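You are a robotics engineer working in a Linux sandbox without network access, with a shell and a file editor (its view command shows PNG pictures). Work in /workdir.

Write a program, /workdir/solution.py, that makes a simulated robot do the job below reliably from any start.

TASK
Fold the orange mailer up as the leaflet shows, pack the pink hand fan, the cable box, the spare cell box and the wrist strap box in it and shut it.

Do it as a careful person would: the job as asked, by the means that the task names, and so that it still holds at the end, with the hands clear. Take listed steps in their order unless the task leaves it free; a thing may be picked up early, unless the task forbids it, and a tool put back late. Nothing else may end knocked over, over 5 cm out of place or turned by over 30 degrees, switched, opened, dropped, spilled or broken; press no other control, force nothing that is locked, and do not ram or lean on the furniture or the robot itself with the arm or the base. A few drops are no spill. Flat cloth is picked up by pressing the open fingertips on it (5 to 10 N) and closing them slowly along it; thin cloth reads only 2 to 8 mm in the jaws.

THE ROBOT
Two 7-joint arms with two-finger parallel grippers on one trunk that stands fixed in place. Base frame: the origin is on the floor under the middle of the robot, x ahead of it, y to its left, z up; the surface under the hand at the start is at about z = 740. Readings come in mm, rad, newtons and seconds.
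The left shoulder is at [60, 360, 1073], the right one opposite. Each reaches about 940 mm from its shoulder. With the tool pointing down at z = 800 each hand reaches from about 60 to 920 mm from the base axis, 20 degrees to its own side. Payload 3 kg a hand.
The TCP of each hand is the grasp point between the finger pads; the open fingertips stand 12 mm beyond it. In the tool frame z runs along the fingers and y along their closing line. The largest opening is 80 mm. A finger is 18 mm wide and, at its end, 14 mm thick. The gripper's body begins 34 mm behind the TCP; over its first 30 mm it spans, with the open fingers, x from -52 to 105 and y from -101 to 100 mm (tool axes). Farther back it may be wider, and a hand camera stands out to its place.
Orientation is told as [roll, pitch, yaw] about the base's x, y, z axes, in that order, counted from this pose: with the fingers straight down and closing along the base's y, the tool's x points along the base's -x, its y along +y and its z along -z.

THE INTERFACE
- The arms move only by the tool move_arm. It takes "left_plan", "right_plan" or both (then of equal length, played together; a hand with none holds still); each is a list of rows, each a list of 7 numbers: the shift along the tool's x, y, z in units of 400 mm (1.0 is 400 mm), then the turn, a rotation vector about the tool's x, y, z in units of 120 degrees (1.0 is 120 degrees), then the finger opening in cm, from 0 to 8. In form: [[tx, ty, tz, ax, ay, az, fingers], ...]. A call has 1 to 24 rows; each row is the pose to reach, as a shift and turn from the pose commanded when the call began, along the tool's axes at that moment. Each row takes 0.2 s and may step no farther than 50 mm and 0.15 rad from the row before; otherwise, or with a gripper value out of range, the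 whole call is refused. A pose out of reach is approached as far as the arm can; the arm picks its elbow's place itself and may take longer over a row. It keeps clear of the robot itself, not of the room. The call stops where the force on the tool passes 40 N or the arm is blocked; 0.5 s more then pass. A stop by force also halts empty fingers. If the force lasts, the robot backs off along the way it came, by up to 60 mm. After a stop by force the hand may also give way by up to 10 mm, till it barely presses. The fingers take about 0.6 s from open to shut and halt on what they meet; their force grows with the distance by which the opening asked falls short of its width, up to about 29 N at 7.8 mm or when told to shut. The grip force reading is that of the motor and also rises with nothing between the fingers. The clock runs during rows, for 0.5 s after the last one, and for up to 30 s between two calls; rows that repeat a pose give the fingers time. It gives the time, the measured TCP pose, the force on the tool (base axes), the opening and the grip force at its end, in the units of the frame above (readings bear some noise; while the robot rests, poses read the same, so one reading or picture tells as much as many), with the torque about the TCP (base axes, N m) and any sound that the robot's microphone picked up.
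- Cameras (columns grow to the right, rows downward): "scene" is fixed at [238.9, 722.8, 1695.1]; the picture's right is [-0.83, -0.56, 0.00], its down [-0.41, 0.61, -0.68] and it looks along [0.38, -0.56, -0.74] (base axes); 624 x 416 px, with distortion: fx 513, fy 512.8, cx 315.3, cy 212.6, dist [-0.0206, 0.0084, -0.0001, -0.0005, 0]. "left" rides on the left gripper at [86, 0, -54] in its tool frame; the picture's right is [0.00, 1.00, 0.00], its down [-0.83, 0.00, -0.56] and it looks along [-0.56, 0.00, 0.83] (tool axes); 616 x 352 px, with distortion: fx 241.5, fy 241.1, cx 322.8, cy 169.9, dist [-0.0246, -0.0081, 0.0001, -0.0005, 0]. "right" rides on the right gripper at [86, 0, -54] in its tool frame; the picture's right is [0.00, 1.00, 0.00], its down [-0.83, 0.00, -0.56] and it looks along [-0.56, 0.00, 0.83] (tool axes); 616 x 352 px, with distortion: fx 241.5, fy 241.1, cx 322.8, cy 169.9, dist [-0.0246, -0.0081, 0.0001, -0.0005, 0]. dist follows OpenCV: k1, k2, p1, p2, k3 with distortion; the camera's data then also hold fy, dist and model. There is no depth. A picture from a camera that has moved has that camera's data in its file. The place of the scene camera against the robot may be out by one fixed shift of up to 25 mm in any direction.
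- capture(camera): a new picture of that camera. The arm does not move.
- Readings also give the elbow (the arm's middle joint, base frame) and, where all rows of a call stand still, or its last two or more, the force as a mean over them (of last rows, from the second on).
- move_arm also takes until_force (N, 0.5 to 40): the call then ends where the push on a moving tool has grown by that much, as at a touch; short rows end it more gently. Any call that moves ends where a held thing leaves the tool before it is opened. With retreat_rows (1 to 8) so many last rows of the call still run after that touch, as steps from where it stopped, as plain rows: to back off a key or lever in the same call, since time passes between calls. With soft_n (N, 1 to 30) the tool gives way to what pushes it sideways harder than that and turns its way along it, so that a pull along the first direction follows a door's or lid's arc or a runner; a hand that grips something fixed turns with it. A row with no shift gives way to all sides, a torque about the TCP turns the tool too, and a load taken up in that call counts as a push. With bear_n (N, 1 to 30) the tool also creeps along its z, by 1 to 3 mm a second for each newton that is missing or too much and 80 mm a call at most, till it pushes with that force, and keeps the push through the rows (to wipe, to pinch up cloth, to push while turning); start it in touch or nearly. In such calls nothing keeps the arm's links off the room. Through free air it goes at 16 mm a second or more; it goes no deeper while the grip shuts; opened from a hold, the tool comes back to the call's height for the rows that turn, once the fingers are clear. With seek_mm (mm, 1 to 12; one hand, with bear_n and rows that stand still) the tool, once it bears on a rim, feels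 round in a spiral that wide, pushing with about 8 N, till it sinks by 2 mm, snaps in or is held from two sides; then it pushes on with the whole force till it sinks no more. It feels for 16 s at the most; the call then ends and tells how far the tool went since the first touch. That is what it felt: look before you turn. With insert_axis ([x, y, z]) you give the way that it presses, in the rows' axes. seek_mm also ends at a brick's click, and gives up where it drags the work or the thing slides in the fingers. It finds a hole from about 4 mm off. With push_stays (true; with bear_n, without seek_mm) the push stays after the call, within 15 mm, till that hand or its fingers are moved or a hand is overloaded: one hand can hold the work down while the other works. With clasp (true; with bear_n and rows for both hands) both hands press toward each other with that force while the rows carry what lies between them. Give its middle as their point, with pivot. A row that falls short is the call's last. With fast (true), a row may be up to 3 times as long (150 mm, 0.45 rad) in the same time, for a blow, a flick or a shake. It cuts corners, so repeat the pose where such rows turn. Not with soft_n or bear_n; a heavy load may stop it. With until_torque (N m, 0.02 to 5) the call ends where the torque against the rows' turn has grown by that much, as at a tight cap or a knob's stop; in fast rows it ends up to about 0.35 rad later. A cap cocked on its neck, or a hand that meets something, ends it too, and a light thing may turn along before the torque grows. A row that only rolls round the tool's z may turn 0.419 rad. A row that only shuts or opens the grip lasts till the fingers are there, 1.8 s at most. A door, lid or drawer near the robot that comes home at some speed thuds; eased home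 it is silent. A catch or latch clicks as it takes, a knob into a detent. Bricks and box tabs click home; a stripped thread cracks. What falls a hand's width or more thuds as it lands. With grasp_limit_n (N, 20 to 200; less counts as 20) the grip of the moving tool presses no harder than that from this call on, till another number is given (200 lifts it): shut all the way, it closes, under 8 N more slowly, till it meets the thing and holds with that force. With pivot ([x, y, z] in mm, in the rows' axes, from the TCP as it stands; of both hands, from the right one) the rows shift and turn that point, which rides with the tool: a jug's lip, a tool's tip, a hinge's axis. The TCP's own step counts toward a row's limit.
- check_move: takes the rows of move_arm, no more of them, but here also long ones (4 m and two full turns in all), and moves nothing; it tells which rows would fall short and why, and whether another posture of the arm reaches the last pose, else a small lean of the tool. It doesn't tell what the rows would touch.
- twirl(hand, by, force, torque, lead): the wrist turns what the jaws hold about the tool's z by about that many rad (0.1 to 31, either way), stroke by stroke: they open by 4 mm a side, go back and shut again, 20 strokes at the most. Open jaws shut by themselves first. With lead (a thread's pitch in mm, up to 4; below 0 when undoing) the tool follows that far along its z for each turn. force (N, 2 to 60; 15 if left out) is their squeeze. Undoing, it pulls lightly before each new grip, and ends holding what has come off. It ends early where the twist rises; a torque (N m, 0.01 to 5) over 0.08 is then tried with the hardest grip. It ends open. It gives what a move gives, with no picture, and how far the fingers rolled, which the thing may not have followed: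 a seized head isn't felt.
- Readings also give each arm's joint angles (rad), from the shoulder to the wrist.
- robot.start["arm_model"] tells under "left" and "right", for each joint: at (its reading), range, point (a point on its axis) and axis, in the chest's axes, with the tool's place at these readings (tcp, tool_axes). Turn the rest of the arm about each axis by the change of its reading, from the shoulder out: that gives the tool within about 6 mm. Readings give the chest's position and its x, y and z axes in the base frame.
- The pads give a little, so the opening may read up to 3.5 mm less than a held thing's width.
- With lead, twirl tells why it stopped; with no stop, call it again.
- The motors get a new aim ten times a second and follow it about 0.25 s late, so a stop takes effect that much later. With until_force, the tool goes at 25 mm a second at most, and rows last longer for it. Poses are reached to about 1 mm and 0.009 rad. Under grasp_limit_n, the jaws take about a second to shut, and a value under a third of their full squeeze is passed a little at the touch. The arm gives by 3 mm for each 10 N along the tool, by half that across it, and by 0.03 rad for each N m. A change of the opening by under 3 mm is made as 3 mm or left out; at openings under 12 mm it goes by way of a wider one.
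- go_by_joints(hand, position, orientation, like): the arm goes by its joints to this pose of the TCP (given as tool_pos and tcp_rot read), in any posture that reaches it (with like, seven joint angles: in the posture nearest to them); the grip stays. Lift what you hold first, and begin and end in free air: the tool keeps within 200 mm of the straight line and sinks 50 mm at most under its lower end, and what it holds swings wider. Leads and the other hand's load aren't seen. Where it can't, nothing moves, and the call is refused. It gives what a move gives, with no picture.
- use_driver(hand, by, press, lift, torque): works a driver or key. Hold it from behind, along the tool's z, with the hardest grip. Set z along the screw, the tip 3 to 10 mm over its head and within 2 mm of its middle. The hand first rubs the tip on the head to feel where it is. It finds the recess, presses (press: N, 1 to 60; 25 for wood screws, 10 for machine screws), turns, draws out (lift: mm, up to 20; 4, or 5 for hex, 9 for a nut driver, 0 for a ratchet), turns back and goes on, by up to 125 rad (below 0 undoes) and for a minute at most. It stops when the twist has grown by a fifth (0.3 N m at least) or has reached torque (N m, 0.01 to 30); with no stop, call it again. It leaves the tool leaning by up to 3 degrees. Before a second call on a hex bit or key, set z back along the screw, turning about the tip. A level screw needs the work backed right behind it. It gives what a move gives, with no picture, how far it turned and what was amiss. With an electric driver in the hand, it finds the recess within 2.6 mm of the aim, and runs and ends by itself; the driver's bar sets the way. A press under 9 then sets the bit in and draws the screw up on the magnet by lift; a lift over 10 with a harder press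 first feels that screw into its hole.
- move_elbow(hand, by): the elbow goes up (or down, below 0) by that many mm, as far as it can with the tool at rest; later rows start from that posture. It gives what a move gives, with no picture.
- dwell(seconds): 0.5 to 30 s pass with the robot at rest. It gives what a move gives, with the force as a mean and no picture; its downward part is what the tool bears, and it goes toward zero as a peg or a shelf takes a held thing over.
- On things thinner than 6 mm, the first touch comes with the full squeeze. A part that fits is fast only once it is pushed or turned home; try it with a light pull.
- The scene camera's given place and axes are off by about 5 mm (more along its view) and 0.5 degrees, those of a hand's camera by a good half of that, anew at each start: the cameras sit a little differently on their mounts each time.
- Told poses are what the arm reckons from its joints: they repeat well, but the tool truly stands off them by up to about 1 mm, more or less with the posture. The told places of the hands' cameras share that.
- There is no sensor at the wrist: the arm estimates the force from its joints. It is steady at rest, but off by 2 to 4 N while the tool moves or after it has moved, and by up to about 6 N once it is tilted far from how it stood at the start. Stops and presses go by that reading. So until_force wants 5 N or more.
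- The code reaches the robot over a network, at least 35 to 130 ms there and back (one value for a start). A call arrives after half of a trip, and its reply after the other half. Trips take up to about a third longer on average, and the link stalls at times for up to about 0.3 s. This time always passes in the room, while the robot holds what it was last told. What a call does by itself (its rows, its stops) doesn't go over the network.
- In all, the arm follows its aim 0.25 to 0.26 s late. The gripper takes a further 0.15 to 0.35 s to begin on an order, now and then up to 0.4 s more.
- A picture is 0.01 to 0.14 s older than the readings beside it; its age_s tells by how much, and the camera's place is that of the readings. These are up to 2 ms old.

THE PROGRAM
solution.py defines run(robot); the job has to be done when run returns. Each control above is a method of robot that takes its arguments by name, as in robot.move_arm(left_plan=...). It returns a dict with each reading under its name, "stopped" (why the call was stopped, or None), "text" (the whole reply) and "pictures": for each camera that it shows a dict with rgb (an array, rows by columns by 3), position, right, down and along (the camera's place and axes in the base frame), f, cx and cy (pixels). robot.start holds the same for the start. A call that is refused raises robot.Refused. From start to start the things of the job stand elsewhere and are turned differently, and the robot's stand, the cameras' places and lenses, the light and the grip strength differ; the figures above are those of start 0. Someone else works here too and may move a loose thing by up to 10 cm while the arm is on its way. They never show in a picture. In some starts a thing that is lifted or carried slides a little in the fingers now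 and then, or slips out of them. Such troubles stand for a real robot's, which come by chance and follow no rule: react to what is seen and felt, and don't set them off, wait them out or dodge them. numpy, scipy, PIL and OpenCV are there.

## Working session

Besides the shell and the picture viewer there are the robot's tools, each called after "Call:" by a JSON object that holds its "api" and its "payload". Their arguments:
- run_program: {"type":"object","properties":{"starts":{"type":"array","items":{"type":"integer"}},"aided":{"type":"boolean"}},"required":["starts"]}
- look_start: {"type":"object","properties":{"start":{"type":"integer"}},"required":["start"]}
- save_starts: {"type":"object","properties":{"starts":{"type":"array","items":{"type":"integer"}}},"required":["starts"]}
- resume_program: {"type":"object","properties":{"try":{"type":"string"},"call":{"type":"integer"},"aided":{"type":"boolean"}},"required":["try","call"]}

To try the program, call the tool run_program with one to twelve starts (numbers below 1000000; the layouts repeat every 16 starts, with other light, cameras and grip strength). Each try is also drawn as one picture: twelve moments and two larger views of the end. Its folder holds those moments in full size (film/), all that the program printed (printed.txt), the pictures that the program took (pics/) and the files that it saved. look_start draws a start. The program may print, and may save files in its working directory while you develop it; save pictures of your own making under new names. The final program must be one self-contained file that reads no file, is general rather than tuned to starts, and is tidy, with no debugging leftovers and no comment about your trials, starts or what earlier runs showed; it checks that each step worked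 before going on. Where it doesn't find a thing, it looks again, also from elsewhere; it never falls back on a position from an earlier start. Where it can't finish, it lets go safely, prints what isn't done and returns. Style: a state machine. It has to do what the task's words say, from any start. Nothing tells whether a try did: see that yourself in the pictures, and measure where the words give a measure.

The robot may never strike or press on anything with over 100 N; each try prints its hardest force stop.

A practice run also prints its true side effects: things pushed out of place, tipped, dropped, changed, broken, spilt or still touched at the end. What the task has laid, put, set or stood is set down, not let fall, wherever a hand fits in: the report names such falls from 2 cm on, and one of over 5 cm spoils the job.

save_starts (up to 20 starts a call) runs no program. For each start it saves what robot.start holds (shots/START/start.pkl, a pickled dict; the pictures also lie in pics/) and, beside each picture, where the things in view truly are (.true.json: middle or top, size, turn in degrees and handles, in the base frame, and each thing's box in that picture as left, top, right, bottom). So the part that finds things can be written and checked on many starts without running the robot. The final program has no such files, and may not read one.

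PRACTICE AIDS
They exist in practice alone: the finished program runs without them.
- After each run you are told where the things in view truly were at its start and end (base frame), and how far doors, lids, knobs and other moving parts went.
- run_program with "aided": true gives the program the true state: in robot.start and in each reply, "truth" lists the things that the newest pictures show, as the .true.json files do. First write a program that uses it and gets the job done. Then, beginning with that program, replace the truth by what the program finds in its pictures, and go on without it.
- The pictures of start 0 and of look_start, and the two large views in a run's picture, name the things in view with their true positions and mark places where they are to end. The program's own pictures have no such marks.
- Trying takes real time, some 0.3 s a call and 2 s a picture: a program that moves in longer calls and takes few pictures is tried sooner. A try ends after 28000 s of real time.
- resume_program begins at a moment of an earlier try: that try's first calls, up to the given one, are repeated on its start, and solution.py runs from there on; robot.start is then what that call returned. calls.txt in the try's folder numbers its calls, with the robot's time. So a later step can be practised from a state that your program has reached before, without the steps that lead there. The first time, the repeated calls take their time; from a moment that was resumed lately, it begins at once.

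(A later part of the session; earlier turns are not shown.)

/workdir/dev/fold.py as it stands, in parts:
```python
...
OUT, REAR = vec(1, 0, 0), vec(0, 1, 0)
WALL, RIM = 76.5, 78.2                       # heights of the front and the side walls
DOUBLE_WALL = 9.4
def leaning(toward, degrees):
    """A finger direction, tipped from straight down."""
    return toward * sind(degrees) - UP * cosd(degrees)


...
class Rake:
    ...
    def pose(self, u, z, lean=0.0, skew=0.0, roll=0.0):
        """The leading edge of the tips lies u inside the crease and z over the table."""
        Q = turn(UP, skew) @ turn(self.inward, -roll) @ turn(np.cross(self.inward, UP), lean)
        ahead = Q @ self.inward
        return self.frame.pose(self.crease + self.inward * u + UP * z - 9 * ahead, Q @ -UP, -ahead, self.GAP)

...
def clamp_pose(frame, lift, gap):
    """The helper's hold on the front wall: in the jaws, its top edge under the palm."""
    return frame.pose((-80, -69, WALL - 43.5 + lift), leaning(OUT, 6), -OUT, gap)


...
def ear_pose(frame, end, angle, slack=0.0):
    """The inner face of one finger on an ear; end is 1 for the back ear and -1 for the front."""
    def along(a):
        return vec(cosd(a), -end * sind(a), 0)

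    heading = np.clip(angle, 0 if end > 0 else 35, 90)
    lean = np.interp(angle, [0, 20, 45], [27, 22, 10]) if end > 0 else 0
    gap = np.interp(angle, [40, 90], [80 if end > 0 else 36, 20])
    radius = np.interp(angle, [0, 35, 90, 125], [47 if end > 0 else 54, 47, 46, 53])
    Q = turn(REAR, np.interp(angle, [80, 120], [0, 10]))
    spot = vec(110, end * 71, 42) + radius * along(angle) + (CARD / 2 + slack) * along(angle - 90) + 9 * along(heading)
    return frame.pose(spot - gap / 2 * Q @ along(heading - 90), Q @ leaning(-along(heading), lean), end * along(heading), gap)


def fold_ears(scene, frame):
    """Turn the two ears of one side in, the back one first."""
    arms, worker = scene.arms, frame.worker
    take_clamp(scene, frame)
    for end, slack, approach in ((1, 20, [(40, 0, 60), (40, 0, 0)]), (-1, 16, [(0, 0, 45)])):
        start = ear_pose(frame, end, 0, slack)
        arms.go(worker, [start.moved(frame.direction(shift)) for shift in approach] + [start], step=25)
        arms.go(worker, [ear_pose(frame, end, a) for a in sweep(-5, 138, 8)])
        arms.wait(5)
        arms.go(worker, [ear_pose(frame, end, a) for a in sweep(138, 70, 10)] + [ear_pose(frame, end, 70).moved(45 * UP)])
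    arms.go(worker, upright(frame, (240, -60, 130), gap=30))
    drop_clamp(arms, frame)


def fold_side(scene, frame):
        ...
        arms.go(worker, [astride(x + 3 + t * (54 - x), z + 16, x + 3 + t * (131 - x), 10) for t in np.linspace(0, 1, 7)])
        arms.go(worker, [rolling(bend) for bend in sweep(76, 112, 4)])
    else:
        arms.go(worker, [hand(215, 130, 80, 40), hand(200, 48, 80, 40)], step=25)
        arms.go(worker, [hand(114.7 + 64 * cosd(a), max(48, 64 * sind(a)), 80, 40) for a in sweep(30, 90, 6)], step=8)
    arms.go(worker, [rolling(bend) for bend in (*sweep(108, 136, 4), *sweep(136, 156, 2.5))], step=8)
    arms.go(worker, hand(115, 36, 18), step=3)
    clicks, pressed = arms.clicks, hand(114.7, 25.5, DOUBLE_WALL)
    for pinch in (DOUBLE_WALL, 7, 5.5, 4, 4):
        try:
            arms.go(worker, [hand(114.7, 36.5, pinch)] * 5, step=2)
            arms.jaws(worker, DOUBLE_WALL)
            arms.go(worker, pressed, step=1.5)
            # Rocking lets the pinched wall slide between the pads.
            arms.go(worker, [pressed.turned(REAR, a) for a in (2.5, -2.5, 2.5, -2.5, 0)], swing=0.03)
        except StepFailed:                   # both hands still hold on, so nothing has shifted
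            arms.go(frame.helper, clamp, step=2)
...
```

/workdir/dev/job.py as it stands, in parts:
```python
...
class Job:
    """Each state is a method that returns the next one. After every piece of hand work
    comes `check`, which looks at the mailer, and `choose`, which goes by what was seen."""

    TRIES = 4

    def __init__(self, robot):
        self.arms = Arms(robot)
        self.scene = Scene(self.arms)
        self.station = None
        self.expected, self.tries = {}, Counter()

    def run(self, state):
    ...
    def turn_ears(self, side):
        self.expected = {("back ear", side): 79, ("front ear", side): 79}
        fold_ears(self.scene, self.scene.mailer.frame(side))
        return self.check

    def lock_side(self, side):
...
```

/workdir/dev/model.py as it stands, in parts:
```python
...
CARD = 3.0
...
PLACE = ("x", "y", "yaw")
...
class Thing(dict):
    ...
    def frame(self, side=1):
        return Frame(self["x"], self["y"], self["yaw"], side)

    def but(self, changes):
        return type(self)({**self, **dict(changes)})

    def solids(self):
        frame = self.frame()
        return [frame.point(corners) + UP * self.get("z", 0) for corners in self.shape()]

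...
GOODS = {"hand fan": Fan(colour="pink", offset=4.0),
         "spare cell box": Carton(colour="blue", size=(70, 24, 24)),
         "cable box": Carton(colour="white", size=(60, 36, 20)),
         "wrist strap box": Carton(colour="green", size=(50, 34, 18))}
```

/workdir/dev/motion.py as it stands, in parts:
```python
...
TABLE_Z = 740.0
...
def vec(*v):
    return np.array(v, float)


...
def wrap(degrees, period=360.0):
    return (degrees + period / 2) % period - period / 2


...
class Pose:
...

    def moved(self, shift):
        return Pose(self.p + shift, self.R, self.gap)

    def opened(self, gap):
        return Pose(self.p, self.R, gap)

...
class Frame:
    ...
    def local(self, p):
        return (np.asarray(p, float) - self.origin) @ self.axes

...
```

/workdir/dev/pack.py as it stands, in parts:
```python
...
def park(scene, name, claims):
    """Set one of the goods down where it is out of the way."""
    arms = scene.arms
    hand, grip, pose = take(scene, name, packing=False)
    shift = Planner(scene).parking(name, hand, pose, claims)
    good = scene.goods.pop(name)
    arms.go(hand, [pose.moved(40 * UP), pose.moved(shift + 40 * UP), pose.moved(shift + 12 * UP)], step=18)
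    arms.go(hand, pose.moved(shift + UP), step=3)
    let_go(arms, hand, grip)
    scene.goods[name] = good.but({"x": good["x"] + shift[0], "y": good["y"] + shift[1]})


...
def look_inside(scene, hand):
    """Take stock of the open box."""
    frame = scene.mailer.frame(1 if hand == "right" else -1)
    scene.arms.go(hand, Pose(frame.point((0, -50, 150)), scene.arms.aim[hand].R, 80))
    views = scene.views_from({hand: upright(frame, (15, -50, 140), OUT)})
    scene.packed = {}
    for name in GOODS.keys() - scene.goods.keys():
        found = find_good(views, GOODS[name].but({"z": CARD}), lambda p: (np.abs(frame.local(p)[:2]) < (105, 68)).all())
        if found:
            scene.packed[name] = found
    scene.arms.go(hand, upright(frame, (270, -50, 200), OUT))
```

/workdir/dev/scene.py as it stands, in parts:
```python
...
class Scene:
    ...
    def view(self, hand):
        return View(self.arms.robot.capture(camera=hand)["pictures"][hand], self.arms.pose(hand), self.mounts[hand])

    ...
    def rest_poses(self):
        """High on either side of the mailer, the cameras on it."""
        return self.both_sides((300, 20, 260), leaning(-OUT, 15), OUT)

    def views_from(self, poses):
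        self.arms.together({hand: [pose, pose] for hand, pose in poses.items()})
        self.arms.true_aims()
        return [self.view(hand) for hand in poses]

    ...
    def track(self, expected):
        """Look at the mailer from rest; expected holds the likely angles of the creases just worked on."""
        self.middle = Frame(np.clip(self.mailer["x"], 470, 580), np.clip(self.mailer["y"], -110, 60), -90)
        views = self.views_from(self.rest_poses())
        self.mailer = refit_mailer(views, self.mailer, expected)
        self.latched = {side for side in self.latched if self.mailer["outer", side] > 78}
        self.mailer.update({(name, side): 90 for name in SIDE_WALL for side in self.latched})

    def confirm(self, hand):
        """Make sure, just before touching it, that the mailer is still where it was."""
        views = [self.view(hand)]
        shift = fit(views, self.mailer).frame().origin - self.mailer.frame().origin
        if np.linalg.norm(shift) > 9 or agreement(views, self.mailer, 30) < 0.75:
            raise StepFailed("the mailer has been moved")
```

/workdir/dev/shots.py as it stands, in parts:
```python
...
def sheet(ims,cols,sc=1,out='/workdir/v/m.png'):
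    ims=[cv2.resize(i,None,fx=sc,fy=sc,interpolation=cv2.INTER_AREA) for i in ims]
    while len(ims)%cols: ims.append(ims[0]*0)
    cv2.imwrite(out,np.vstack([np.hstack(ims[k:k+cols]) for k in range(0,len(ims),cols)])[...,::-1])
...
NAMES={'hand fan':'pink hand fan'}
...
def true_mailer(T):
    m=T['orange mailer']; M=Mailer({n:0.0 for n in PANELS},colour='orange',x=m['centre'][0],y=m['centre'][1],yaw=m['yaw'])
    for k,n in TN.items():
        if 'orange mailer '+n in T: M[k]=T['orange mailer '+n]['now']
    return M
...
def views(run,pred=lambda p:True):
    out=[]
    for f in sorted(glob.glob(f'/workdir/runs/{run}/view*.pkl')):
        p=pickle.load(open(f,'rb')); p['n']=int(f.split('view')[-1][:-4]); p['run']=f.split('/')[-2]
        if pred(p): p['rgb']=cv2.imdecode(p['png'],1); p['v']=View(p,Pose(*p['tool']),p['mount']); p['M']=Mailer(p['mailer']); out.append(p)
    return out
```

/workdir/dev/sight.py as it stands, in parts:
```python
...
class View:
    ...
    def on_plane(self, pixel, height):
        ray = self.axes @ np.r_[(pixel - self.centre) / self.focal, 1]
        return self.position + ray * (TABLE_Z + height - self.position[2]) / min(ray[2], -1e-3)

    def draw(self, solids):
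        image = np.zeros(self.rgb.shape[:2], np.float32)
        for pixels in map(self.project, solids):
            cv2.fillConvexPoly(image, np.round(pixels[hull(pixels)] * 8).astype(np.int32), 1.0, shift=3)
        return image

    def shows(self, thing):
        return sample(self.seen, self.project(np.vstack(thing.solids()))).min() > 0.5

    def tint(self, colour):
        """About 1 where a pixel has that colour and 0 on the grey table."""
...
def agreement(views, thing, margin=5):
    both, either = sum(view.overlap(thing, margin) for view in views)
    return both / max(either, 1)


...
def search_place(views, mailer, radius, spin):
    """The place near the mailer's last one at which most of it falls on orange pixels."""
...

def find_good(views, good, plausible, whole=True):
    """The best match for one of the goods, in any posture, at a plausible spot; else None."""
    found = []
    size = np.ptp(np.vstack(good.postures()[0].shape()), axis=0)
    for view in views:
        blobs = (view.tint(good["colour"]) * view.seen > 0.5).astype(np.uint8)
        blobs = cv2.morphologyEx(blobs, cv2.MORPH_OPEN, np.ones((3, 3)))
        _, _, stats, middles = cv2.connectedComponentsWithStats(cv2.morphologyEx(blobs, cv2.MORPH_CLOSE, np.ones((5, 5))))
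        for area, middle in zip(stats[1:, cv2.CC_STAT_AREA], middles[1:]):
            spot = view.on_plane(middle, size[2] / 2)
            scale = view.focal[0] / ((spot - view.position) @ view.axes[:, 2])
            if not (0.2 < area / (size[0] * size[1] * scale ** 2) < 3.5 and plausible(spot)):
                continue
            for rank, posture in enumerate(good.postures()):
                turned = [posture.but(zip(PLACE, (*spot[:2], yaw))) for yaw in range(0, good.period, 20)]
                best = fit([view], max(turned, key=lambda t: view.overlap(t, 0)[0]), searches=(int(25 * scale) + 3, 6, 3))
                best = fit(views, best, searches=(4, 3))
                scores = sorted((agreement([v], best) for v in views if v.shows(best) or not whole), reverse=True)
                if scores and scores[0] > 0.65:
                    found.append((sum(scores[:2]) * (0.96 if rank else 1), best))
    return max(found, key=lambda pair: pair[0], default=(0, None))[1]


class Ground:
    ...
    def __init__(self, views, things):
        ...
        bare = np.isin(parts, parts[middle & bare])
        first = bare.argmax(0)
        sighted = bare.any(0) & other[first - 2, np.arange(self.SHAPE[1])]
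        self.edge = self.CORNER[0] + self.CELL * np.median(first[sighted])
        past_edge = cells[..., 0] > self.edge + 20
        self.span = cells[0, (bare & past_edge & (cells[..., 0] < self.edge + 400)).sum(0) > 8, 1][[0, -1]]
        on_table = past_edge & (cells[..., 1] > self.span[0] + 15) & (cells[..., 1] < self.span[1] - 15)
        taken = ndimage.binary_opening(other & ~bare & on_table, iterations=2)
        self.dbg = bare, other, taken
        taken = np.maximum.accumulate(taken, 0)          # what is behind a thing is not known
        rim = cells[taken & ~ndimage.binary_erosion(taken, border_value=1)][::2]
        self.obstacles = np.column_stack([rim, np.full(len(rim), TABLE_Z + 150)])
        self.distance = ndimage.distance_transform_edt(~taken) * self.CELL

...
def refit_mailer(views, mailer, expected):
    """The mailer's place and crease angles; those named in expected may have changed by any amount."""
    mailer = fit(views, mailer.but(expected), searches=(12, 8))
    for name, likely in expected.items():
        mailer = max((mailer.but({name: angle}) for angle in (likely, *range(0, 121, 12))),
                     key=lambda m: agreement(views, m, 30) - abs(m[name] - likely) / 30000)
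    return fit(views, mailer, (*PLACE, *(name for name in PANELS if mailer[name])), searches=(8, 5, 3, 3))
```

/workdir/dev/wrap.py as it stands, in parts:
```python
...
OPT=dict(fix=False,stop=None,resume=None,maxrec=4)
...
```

```bash
cd /workdir; sed -n '/## 269 pack/,/## 305/p;/## 322 pack/,/## 394/p' runs/062_start26/log.txt | cut -c1-130
```

```text
## 269 pack(hand fan) t=555
270  l[-444.9,-22.7,199.9]F[2,-1,1]g50 
271  l[-444.6,-22.6,133.1]F[1,0,2]g50 
272  l[-444.5,-22.6,132.8]F[1,0,2]g50 
274  l[-445.2,-24.4,79.0]F[0,0,2]g50 
276  l[-446.0,-23.9,74.7]F[0,0,2]g50 
277  l[-446.2,-24.6,43.3]F[1,-1,2]g50 
278  l[-445.9,-24.4,43.2]F[1,0,1]g21 
279  l[-182.9,-48.3,149.7]F[1,-1,1]g21 
280  l[-12.8,-44.3,146.0]F[1,-2,1]g21 
282  l[-12.9,-24.3,101.2]F[1,-2,0]g21 
283  l[-12.9,-23.4,59.7]F[1,-1,0]g21 
284  l[-13.1,-23.7,59.7]F[0,-1,2]g26 
285  l[-13.1,-23.8,59.7]F[0,-1,2]g26 r[300.6,35.1,271.9]F[-1,0,0]g80 
286  l[-13.0,-24.2,81.4]F[-1,0,1]g26 
287  l[-13.0,-62.4,140.9]F[1,-1,1]g26 
288  l[1.1,-49.2,150.0]F[-1,-1,2]g80 
289  l[-14.1,-49.9,151.8]F[0,-1,1]g80 
291  l[-268.7,-51.0,211.6]F[2,-1,2]g80 
292  l[-303.9,5.1,271.6]F[1,0,0]g80 r[300.9,36.3,271.6]F[1,0,-2]g80 
  seen 508,8,-93 err 0.4,-0.1,0.4  hand[-3, -21]
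## 294 stow_fan(hand fan) t=592
295  r[-14.4,-50.8,131.3]F[1,0,-1]g50 
296  r[-15.3,-52.0,47.6]F[0,-1,0]g50 
297  r[-15.3,12.2,47.8]F[0,-2,-1]g50 
298  r[-15.0,-9.9,141.1]F[-1,-1,-1]g50 
299  r[-0.3,-50.0,149.5]F[1,0,0]g80 
300  r[14.7,-49.3,151.7]F[-2,0,-2]g80 
302  r[270.2,-48.5,211.6]F[-2,-1,-1]g80 
303  l[-303.7,4.6,271.3]F[1,1,-1]g80 r[301.6,36.1,271.4]F[1,1,-1]g80 
  seen 508,8,-93 err 0.4,0.2,0.3 
## 305 search_goods(0) t=613
## 322 pack(spare cell box) t=634
323  r[339.7,145.9,200.2]F[0,0,0]g52 
324  r[340.0,145.7,108.9]F[-1,1,0]g52 
325  r[340.0,145.8,109.0]F[-1,1,0]g52 
327  r[339.3,145.7,55.1]F[-1,0,0]g52 
329  r[339.2,146.1,51.7]F[-2,-1,1]g52 
330  r[339.3,146.3,19.5]F[1,0,-1]g52 
331  r[339.3,146.3,19.5]F[0,0,-1]g24 
332  r[329.4,-24.0,127.0]F[0,1,-2]g24 
333  r[-62.3,-21.6,121.7]F[3,0,-2]g24 
335  r[-61.7,-21.1,51.3]F[-1,0,-1]g24 
336  r[-61.9,-21.5,26.0]F[1,1,-1]g24 
337  r[-62.0,-21.4,26.3]F[1,1,0]g30 
338  r[-52.8,-21.1,48.5]F[-1,0,-2]g30 
339  r[-52.3,-21.5,133.9]F[0,1,-2]g30 
340  r[-0.1,-49.6,149.2]F[1,1,-1]g80 
341  r[15.1,-49.2,151.8]F[-1,2,-2]g80 
343  r[269.1,-47.6,211.7]F[1,-1,0]g80 
344  l[-303.2,3.6,271.2]F[0,1,0]g80 r[300.8,35.9,271.4]F[1,1,1]g80 
  seen 508,8,-93 err 0.0,-0.3,0.4  spar[-64, -22]
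## 346 pack(cable box) t=672
347  r[352.3,-8.6,199.7]F[-2,0,1]g64 
348  r[352.0,-8.3,109.7]F[0,-1,0]g64 
349  r[351.9,-8.5,109.0]F[0,-1,0]g64 
351  r[352.4,-6.5,55.1]F[0,0,0]g64 
353  r[351.9,-6.2,51.9]F[-1,0,1]g64 
354  r[351.9,-6.0,19.3]F[0,-1,1]g64 
355  r[351.9,-6.0,19.4]F[0,-1,1]g35 
356  r[37.6,-27.2,121.9]F[1,0,-2]g35 
357  r[-10.9,-23.2,121.1]F[2,0,-1]g35 
359  r[-10.4,-23.6,52.2]F[1,0,-2]g35 
360  r[-10.6,-24.2,26.5]F[0,0,1]g35 
361  r[-10.5,-24.2,26.5]F[-2,0,1]g42 
362  r[-6.0,-23.7,50.1]F[2,1,-2]g42 
363  r[-6.4,-23.9,134.6]F[0,-1,-1]g42 
364  r[0.2,-49.2,149.5]F[1,1,0]g80 
365  r[15.3,-49.9,151.5]F[-1,1,-1]g80 
367  r[270.0,-48.5,212.5]F[0,0,-2]g80 
368  l[-303.4,4.3,271.4]F[1,1,0]g80 r[300.7,35.8,272.3]F[0,-1,-2]g80 
  seen 508,7,-93 err 0.5,-0.5,0.4  cabl[-19, -25] spar[-66, -22]
## 370 pack(wrist strap box) t=706
371  r[202.1,263.1,199.6]F[2,-1,1]g62 
372  r[203.2,263.1,109.0]F[1,1,0]g62 
373  r[203.3,263.6,109.4]F[1,0,0]g62 
375  r[203.0,265.1,54.8]F[0,1,0]g62 
377  r[203.2,265.0,51.1]F[0,1,0]g62 
378  r[203.2,265.6,19.0]F[1,2,0]g62 
379  r[203.2,265.7,19.0]F[1,2,-1]g33 
380  r[330.2,-23.2,128.4]F[0,0,0]g33 
381  r[44.0,-28.7,122.4]F[0,1,-2]g33 
383  r[44.0,-27.7,52.4]F[0,0,0]g33 
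384  r[43.6,-28.0,28.4]F[1,0,6]g33 
385  r[43.6,-28.0,27.2]F[-1,0,2]g40 
386  r[37.7,-27.9,50.1]F[0,1,-1]g40 
387  r[36.8,-27.9,134.4]F[0,0,0]g40 
388  r[0.4,-49.2,149.1]F[2,-1,-1]g80 
389  r[15.7,-48.7,151.5]F[0,0,-1]g80 
391  r[270.5,-48.0,211.6]F[0,0,0]g80 
392  l[-303.4,4.3,271.1]F[0,1,1]g80 r[301.6,36.1,272.0]F[1,1,1]g80 
  seen 508,8,-93 err 0.4,-0.1,0.3  wris[45, -32] cabl[-23, -25] spar[-66, -21]
## 394 give_up t=744
```

```bash
cd /workdir; for r in runs/062_*; do echo $r; grep -B7 -m2 'click' $r/log.txt | grep -v '^--' | sed 's/M\[[^ ]* //' | cut -c1-90; done
```

```text
runs/062_start25
193  r[85.8,-3.4,69.2]F[0,1,3]g63 B=81 Rbe=98 Rin=56 Rout=90 Rtop=56
194  r[101.7,-3.6,50.9]F[0,1,3]g27 B=83 Rbe=91 Rin=89 Rtop=68
195  r[106.0,-3.6,49.4]F[0,1,4]g18 Rin=100
196  r[110.4,-3.0,48.6]F[-3,0,1]g10 Rbe=90 Rin=110 Rtop=69
197  r[109.9,-1.2,48.7]F[0,0,1]g9 Rin=112 !stopped in row 1 (right hand): the held thing l
198  l[-82.8,-69.7,44.4]F[0,2,20]g3 r[109.6,-3.7,48.5]F[0,-1,1]g9 Rtop=68
199  r[108.9,-3.5,46.5]F[4,-5,23]g10 Rin=105 Rtop=74
200  r[109.9,-2.2,45.5]F[3,1,19]g10 Rin=95 Rtop=84 !heard: click,click
238  l[-108.6,0.0,51.5]F[5,-2,6]g12 
239  l[-108.4,1.2,47.0]F[0,-5,24]g12 Lin=107
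240  l[-108.5,2.6,47.2]F[1,2,18]g11 Ltop=70
241  l[-109.3,3.7,47.0]F[-1,1,-2]g9 Lin=103 Ltop=77 !stopped in row 6 (right hand): the fo
242  r[80.9,-69.8,43.3]F[-3,0,20]g3 
243  l[-109.5,2.7,48.1]F[3,1,-4]g9 
244  l[-109.9,-0.1,47.6]F[1,0,-3]g10 
245  l[-109.7,0.2,45.8]F[-4,-7,20]g10 Lin=96 Ltop=84 !heard: click,click
runs/062_start26
206  r[103.4,-1.5,51.3]F[-14,0,4]g24 B=81 Rin=115 Rtop=43
207  r[105.6,-1.4,49.6]F[-10,1,1]g19 Rin=117 Rtop=49
208  r[108.6,-1.6,48.4]F[1,-9,28]g12 Rin=121 Rtop=55
209  r[109.6,0.1,47.3]F[2,-3,25]g11 Rin=112 Rtop=66
210  r[109.8,0.7,47.1]F[-4,1,0]g9 Rtop=68
211  r[109.7,0.3,47.5]F[0,-1,3]g9 Rin=116 Rtop=64
212  r[109.1,0.8,46.5]F[5,-8,24]g10 Rin=107 Rtop=72
213  r[109.2,2.1,45.1]F[4,-4,20]g10 Rin=93 Rtop=87 !heard: click,click
249  l[-104.7,-1.4,49.6]F[6,0,5]g21 Lin=65 Lout=89 Ltop=98
250  l[-106.7,-2.1,50.6]F[7,-2,4]g17 Lin=87 Ltop=82
251  l[-107.5,-2.0,50.8]F[5,-2,5]g15 Lin=95 Ltop=76
252  l[-107.6,-1.2,49.0]F[1,-8,26]g14 Lin=98 Ltop=74
253  l[-107.6,-0.2,47.0]F[2,-5,21]g14 
254  l[-109.6,-1.1,47.8]F[2,1,0]g9 Lin=102 Ltop=78
255  l[-110.4,-1.4,48.5]F[4,-1,1]g10 Lin=101 Ltop=80
256  l[-109.9,-1.1,45.1]F[-1,-6,20]g10 Lin=92 Ltop=88 !heard: click,click
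runs/062_start32
200  r[108.1,-1.6,48.6]F[-5,0,3]g12 B=82 Rin=122 Rtop=52
201  r[108.7,-1.2,48.3]F[-5,0,1]g10 Rtop=56
202  r[108.8,-1.2,47.6]F[1,-6,28]g11 Rin=115 Rtop=63
203  r[109.1,0.3,47.2]F[-1,0,24]g10 Rin=109 Rtop=70
204  r[109.0,-1.7,47.1]F[-8,2,1]g9 Rin=111
205  r[109.7,-2.0,47.4]F[-2,2,3]g9 Rin=115 Rtop=65
206  r[109.4,-1.6,46.4]F[0,-4,22]g10 Rin=103 Rtop=76
207  r[109.4,-0.5,45.2]F[2,-4,20]g10 Rin=94 Rtop=86 !heard: click,click
250  l[-107.6,-0.9,46.9]F[-2,-4,20]g14 Lin=99
251  l[-109.4,1.3,48.1]F[3,0,1]g9 Lin=110 Ltop=70
252  l[-110.0,-1.0,48.5]F[2,0,0]g10 Ltop=69
253  l[-109.9,-0.2,47.4]F[-7,-9,26]g10 
254  l[-109.7,0.3,47.5]F[-8,-5,24]g10 
255  l[-109.8,1.1,47.4]F[3,0,-1]g9 Lin=103 Ltop=77
256  l[-109.6,0.8,47.2]F[0,0,-1]g10 Lin=102 Ltop=78
257  l[-108.6,-0.1,45.5]F[-4,-4,17]g10 Lin=94 Ltop=86 !heard: click,click
runs/062_start33
182  r[107.9,-4.6,48.9]F[-6,-1,0]g12 B=82 Rin=121 Rout=90 Rtop=54
183  r[108.4,-4.6,48.6]F[-5,-1,0]g10 Rtop=55
184  r[108.4,-4.5,48.1]F[0,-9,25]g10 F=89 Rin=116 Rtop=62
185  r[108.7,-3.7,47.1]F[1,-4,24]g10 Rin=109 Rtop=69
186  r[109.5,-4.7,47.3]F[-5,0,-3]g9 Rin=111
187  r[110.0,-2.6,49.0]F[-5,-1,-2]g10 Rin=115 Rtop=65
188  r[109.3,-2.1,46.4]F[1,-7,21]g10 Rin=104 Rtop=76
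189  r[109.4,-3.6,46.0]F[1,-6,18]g10 Rin=98 Rtop=81 !heard: click,click
225  l[-104.8,-0.5,49.7]F[12,0,2]g20 Lin=72 Ltop=92
226  l[-104.9,-0.5,49.7]F[12,-1,2]g20 
227  l[-105.1,-0.5,49.7]F[6,-10,29]g19 Lin=74 Ltop=91
228  l[-105.0,0.3,48.0]F[9,-7,26]g20 Lin=75 Ltop=90
229  l[-107.8,-0.6,49.4]F[9,0,3]g14 Lin=98 Ltop=74
230  l[-110.0,-1.0,49.6]F[2,0,1]g9 Lin=109 Ltop=71 !stopped in row 1 (left hand): the held
231  l[-109.9,-0.3,50.0]F[6,-1,1]g9 r[81.2,-70.1,43.4]F[-3,-1,18]g3 
232  l[-109.5,0.1,48.7]F[-4,-8,27]g9 Lin=101 Lout=90 Ltop=80 !heard: click,click
```

```bash
cd /workdir/dev; python - <<'E'
import re
def sub(f,a,b):
    s=open(f).read(); assert s.count(a)==1,(f,a,s.count(a)); open(f,'w').write(s.replace(a,b))
sub('sight.py','def find_good(views, good, plausible, whole=True):','def find_good(views, good, plausible, whole=True, least=0.65):')
sub('sight.py','scores[0] > 0.65','scores[0] > least')
sub('sight.py',"        self.dbg = bare, other, taken\n","")
sub('pack.py','''        found = find_good(views, GOODS[name].but({"z": CARD}), lambda p: (np.abs(frame.local(p)[:2]) < (105, 68)).all())
''','''        found = find_good(views, GOODS[name].but({"z": CARD}), lambda p: (np.abs(frame.local(p)[:2]) < (105, 68)).all(),
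                          whole=False, least=0.4)
''')
sub('fold.py','frame.pose((-80, -69, WALL - 43.5 + lift), leaning(OUT, 6), -OUT, gap)','frame.pose((-84.5, -69, WALL - 43 + lift), leaning(OUT, 7), -OUT, gap)')
sub('fold.py','gap = np.interp(angle, [40, 90], [80 if end > 0 else 36, 20])','gap = np.interp(angle, [0, 40, 90], [80, 80, 20] if end > 0 else [48, 36, 20])')
sub('fold.py','(-1, 16, [(0, 0, 45)])','(-1, 26, [(0, 0, 45)])')
sub('fold.py','for pinch in (DOUBLE_WALL, 7, 5.5, 4, 4):','for pinch in (6, 5, 4, 7, 4, 3):')
sub('job.py','''        self.expected = {("back ear", side): 79, ("front ear", side): 79}
        fold_ears(self.scene, self.scene.mailer.frame(side))
''','''        fold_ears(self.scene, self.scene.mailer.frame(side))
        self.expected = {("back ear", side): 79, ("front ear", side): 79}
''')
sub('job.py','TRIES = 4','TRIES = 6')
E
cat > /workdir/dev/ed.py <<'E'
def sub(f,a,b):
    f='/workdir/dev/'+f; s=open(f).read(); assert s.count(a)==1,(f,a,s.count(a)); open(f,'w').write(s.replace(a,b))
E
cat > t8.py <<'E'
from shots import *
import sys
for run in ('062_start25','062_start26','062_start32','062_start33'):
    P=views(run,lambda p:('pack' in p['state'] or 'stow' in p['state']) and abs(p['tool'][0][2]-740-152)<2 and p['tool'][2]>78)
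    for p in P:
        fr=p['M'].frame(); o=f"{run[-2:]} {p['n']}"
        for name in GOODS:
            g=find_good([p['v']],GOODS[name].but({'z':CARD}),lambda q:(np.abs(fr.local(q)[:2])<(105,68)).all(),whole=False,least=0.2)
            t=p['T'][NAMES.get(name,name)]; inside=(np.abs(fr.local(t['centre'])[:2])<(105,68)).all()
            if g: o+=f" {name[:5]} {agreement([p['v']],g):.2f} e({g['x']-t['centre'][0]:.0f},{g['y']-t['centre'][1]:.0f},{wrap(g['yaw']-t['yaw'],g.period):.0f})"+('' if inside else 'FALSE')
            elif inside: o+=f' {name[:5]} MISS'
        print(o)
    P=views(run,lambda p:p['expected'] is not None)
    print([round(agreement([a['v'],b['v']],true_mailer(b['T']),30),2) for a,b in zip(P[::2],P[1::2])])
E
python t8.py
```

```text
25 279 hand  0.91 e(2,-3,-0)
25 290 hand  0.57 e(3,-20,-163)
25 331 hand  0.76 e(-1,-9,-0) spare 0.57 e(1,17,-3)
[np.float64(0.98), np.float64(0.98), np.float64(0.98), np.float64(0.98), np.float64(0.97), np.float64(0.97), np.float64(0.98), np.float64(0.96), np.float64(0.96), np.float64(0.96), np.float64(0.96), np.float64(0.96), np.float64(0.89), np.float64(0.89), np.float64(0.88), np.float64(0.86), np.float64(0.86), np.float64(0.87), np.float64(0.86)]
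26 290 hand  0.91 e(1,-2,-1)
26 301 hand  0.59 e(8,-24,-0)
26 342 hand  0.68 e(-1,-18,-0) spare 0.72 e(-1,-0,1)
26 366 hand  0.57 e(9,-33,-150) spare 0.76 e(-1,1,4) cable 0.82 e(-1,6,-9)
26 390 hand  0.56 e(9,-32,-149) spare 0.77 e(1,2,5) cable 0.79 e(-1,10,-0) wrist 0.80 e(-1,5,0)
[np.float64(0.98), np.float64(0.98), np.float64(0.97), np.float64(0.98), np.float64(0.97), np.float64(0.7), np.float64(0.97), np.float64(0.97), np.float64(0.9), np.float64(0.98), np.float64(0.96), np.float64(0.95), np.float64(0.89), np.float64(0.88), np.float64(0.89), np.float64(0.86), np.float64(0.83), np.float64(0.81)]
32 291 hand  0.90 e(1,-2,-0)
32 302 hand  0.52 e(4,-29,-167)
32 343 hand  0.58 e(1,-21,0) spare 0.55 e(-0,9,21)
[np.float64(0.98), np.float64(0.98), np.float64(0.98), np.float64(0.97), np.float64(0.97), np.float64(0.99), np.float64(0.71), np.float64(0.96), np.float64(0.97), np.float64(0.98), np.float64(0.96), np.float64(0.96), np.float64(0.89), np.float64(0.89), np.float64(0.89), np.float64(0.87), np.float64(0.87), np.float64(0.87), np.float64(0.87)]
33 266 hand  0.91 e(1,-3,-1)
33 277 hand  0.54 e(2,-21,-166)
33 318 hand  0.59 e(-1,-20,0) spare 0.53 e(-1,19,-2)
[np.float64(0.97), np.float64(0.98), np.float64(0.98), np.float64(0.97), np.float64(0.98), np.float64(0.98), np.float64(0.95), np.float64(0.97), np.float64(0.96), np.float64(0.95), np.float64(0.96), np.float64(0.89), np.float64(0.89), np.float64(0.89), np.float64(0.87), np.float64(0.87), np.float64(0.87), np.float64(0.87)]
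```

```bash
cd /workdir/dev; python - <<'E'
from ed import sub
sub('model.py','''    def solids(self):
''','''    def moved(self, shift):
        return self.but({"x": self["x"] + shift[0], "y": self["y"] + shift[1]})

    def solids(self):
''')
sub('pack.py','good.but({"x": good["x"] + shift[0], "y": good["y"] + shift[1]})','good.moved(shift)')
sub('sight.py','''    def shows(self, thing):
''','''    def ignore(self, things):
        self.seen = self.seen * (1 - self.draw([solid for thing in things for solid in thing.solids()]))
        return self

    def centred(self, thing, spot):
        """The thing, shifted so that the middle of its outline is seen at the spot."""
        rows, columns = np.nonzero(self.draw(thing.solids()) * self.seen)
        if not len(rows):
            return thing
        return thing.moved(spot - self.on_plane(vec(columns.mean(), rows.mean()), spot[2] - TABLE_Z))

    def shows(self, thing):
''')
sub('sight.py','''turned = [posture.but(zip(PLACE, (*spot[:2], yaw))) for yaw in range(0, good.period, 20)]''','''turned = [view.centred(posture.but(zip(PLACE, (*spot[:2], yaw))), spot) for yaw in range(0, good.period, 20)]''')
sub('scene.py','''        views = self.views_from(self.rest_poses())
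        self.mailer = refit_mailer(views, self.mailer, expected)
''','''        views = [view.ignore(self.packed.values()) for view in self.views_from(self.rest_poses())]
        fits = [refit_mailer(views, self.mailer, expected)]
        if agreement(views, fits[0], 30) < 0.92:
            fits.append(refit_mailer(views, search_place(views, self.mailer.but(expected), 126, 40), expected))
        self.mailer = max(fits, key=lambda mailer: agreement(views, mailer, 30))
''')
sub('scene.py','views = [self.view(hand)]','views = [self.view(hand).ignore(self.packed.values())]')
E
sed -i '$d' t8.py; sed -i '$d' t8.py; time python t8.py
```

```text
25 279 hand  0.91 e(2,-3,-0)
25 290 hand  0.93 e(-1,1,-1)
25 331 hand  0.93 e(-1,2,-2) spare 0.56 e(1,8,-22)
26 290 hand  0.91 e(1,-2,-1)
26 301 hand  0.93 e(0,-1,-1)
26 342 hand  0.93 e(-1,1,-1) spare 0.72 e(-1,-0,1)
26 366 hand  0.93 e(-0,0,-1) spare 0.76 e(-0,1,4) cable 0.82 e(-2,1,0)
26 390 hand  0.93 e(-0,-0,0) spare 0.77 e(1,2,5) cable 0.79 e(-1,10,-0) wrist 0.80 e(-1,5,0)
32 291 hand  0.90 e(1,-2,-0)
32 302 hand  0.91 e(-0,3,-2)
32 343 hand  0.92 e(-1,2,-1) spare 0.55 e(-0,9,21)
33 266 hand  0.91 e(1,-3,-1)
33 277 hand  0.92 e(-2,3,-2)
33 318 hand  0.92 e(-2,3,-2) spare 0.53 e(-1,19,-2)
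real	0m3.625s
user	0m3.334s
sys	0m0.158s
```

```bash
cd /workdir/dev; cat > t9.py <<'E'
from shots import *
ims=[]
for run,n in (('062_start26',390),('062_start33',318)):
    p=views(run,lambda p:p['n']==n)[0]; v=p['v']
    c=(slice(0,260),slice(120,400))
    ims.append(v.rgb.astype(np.uint8)[c])
    for t in ('blue','pale','white'): ims.append(cv2.cvtColor((v.tint(t)*255).astype(np.uint8),cv2.COLOR_GRAY2RGB)[c])
    print(v.rgb[180:222:4,295].astype(int).tolist())
sheet(ims,4)
E
python t9.py
```

```text
[[73, 39, 29], [30, 23, 32], [19, 21, 38], [22, 22, 40], [19, 26, 49], [41, 60, 105], [65, 81, 116], [52, 67, 102], [40, 55, 91], [19, 16, 30], [36, 14, 7]]
[[103, 47, 30], [40, 22, 28], [28, 22, 35], [32, 25, 39], [34, 33, 53], [63, 77, 109], [70, 80, 108], [106, 107, 123], [58, 68, 97], [42, 28, 37], [44, 13, 6]]
```

View /workdir/v/m.png

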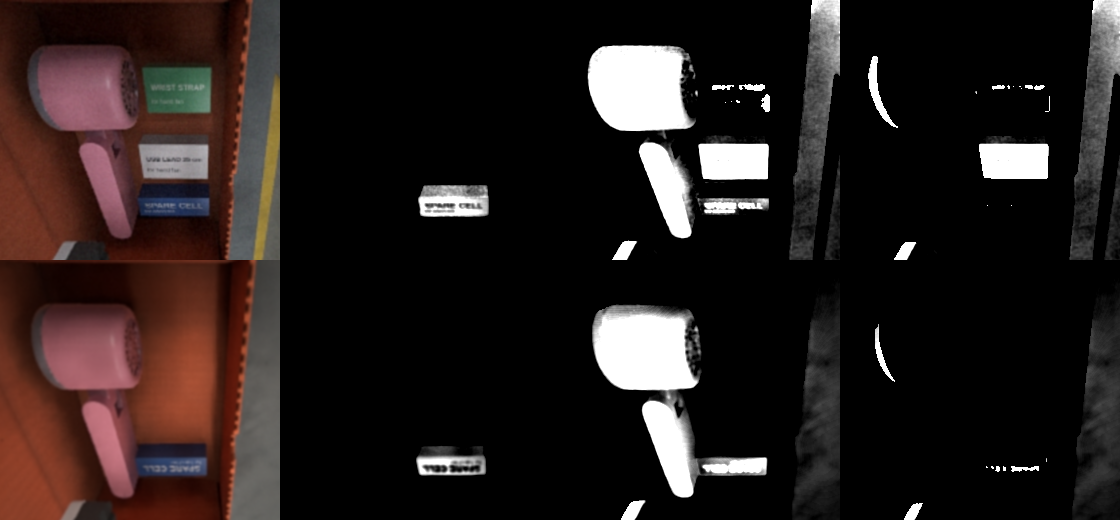

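```bash
cd /workdir; cat > dev/use <<'E'
#!/bin/bash
# make solution.py the debug wrapper with the given options
cat > /workdir/solution.py <<EE
import sys
sys.path.insert(0,'/workdir/dev')
from wrap import run,OPT
OPT.update($1)
EE
E
chmod +x dev/use; dev/use "maxrec=4"
```

```text
(no output)
```

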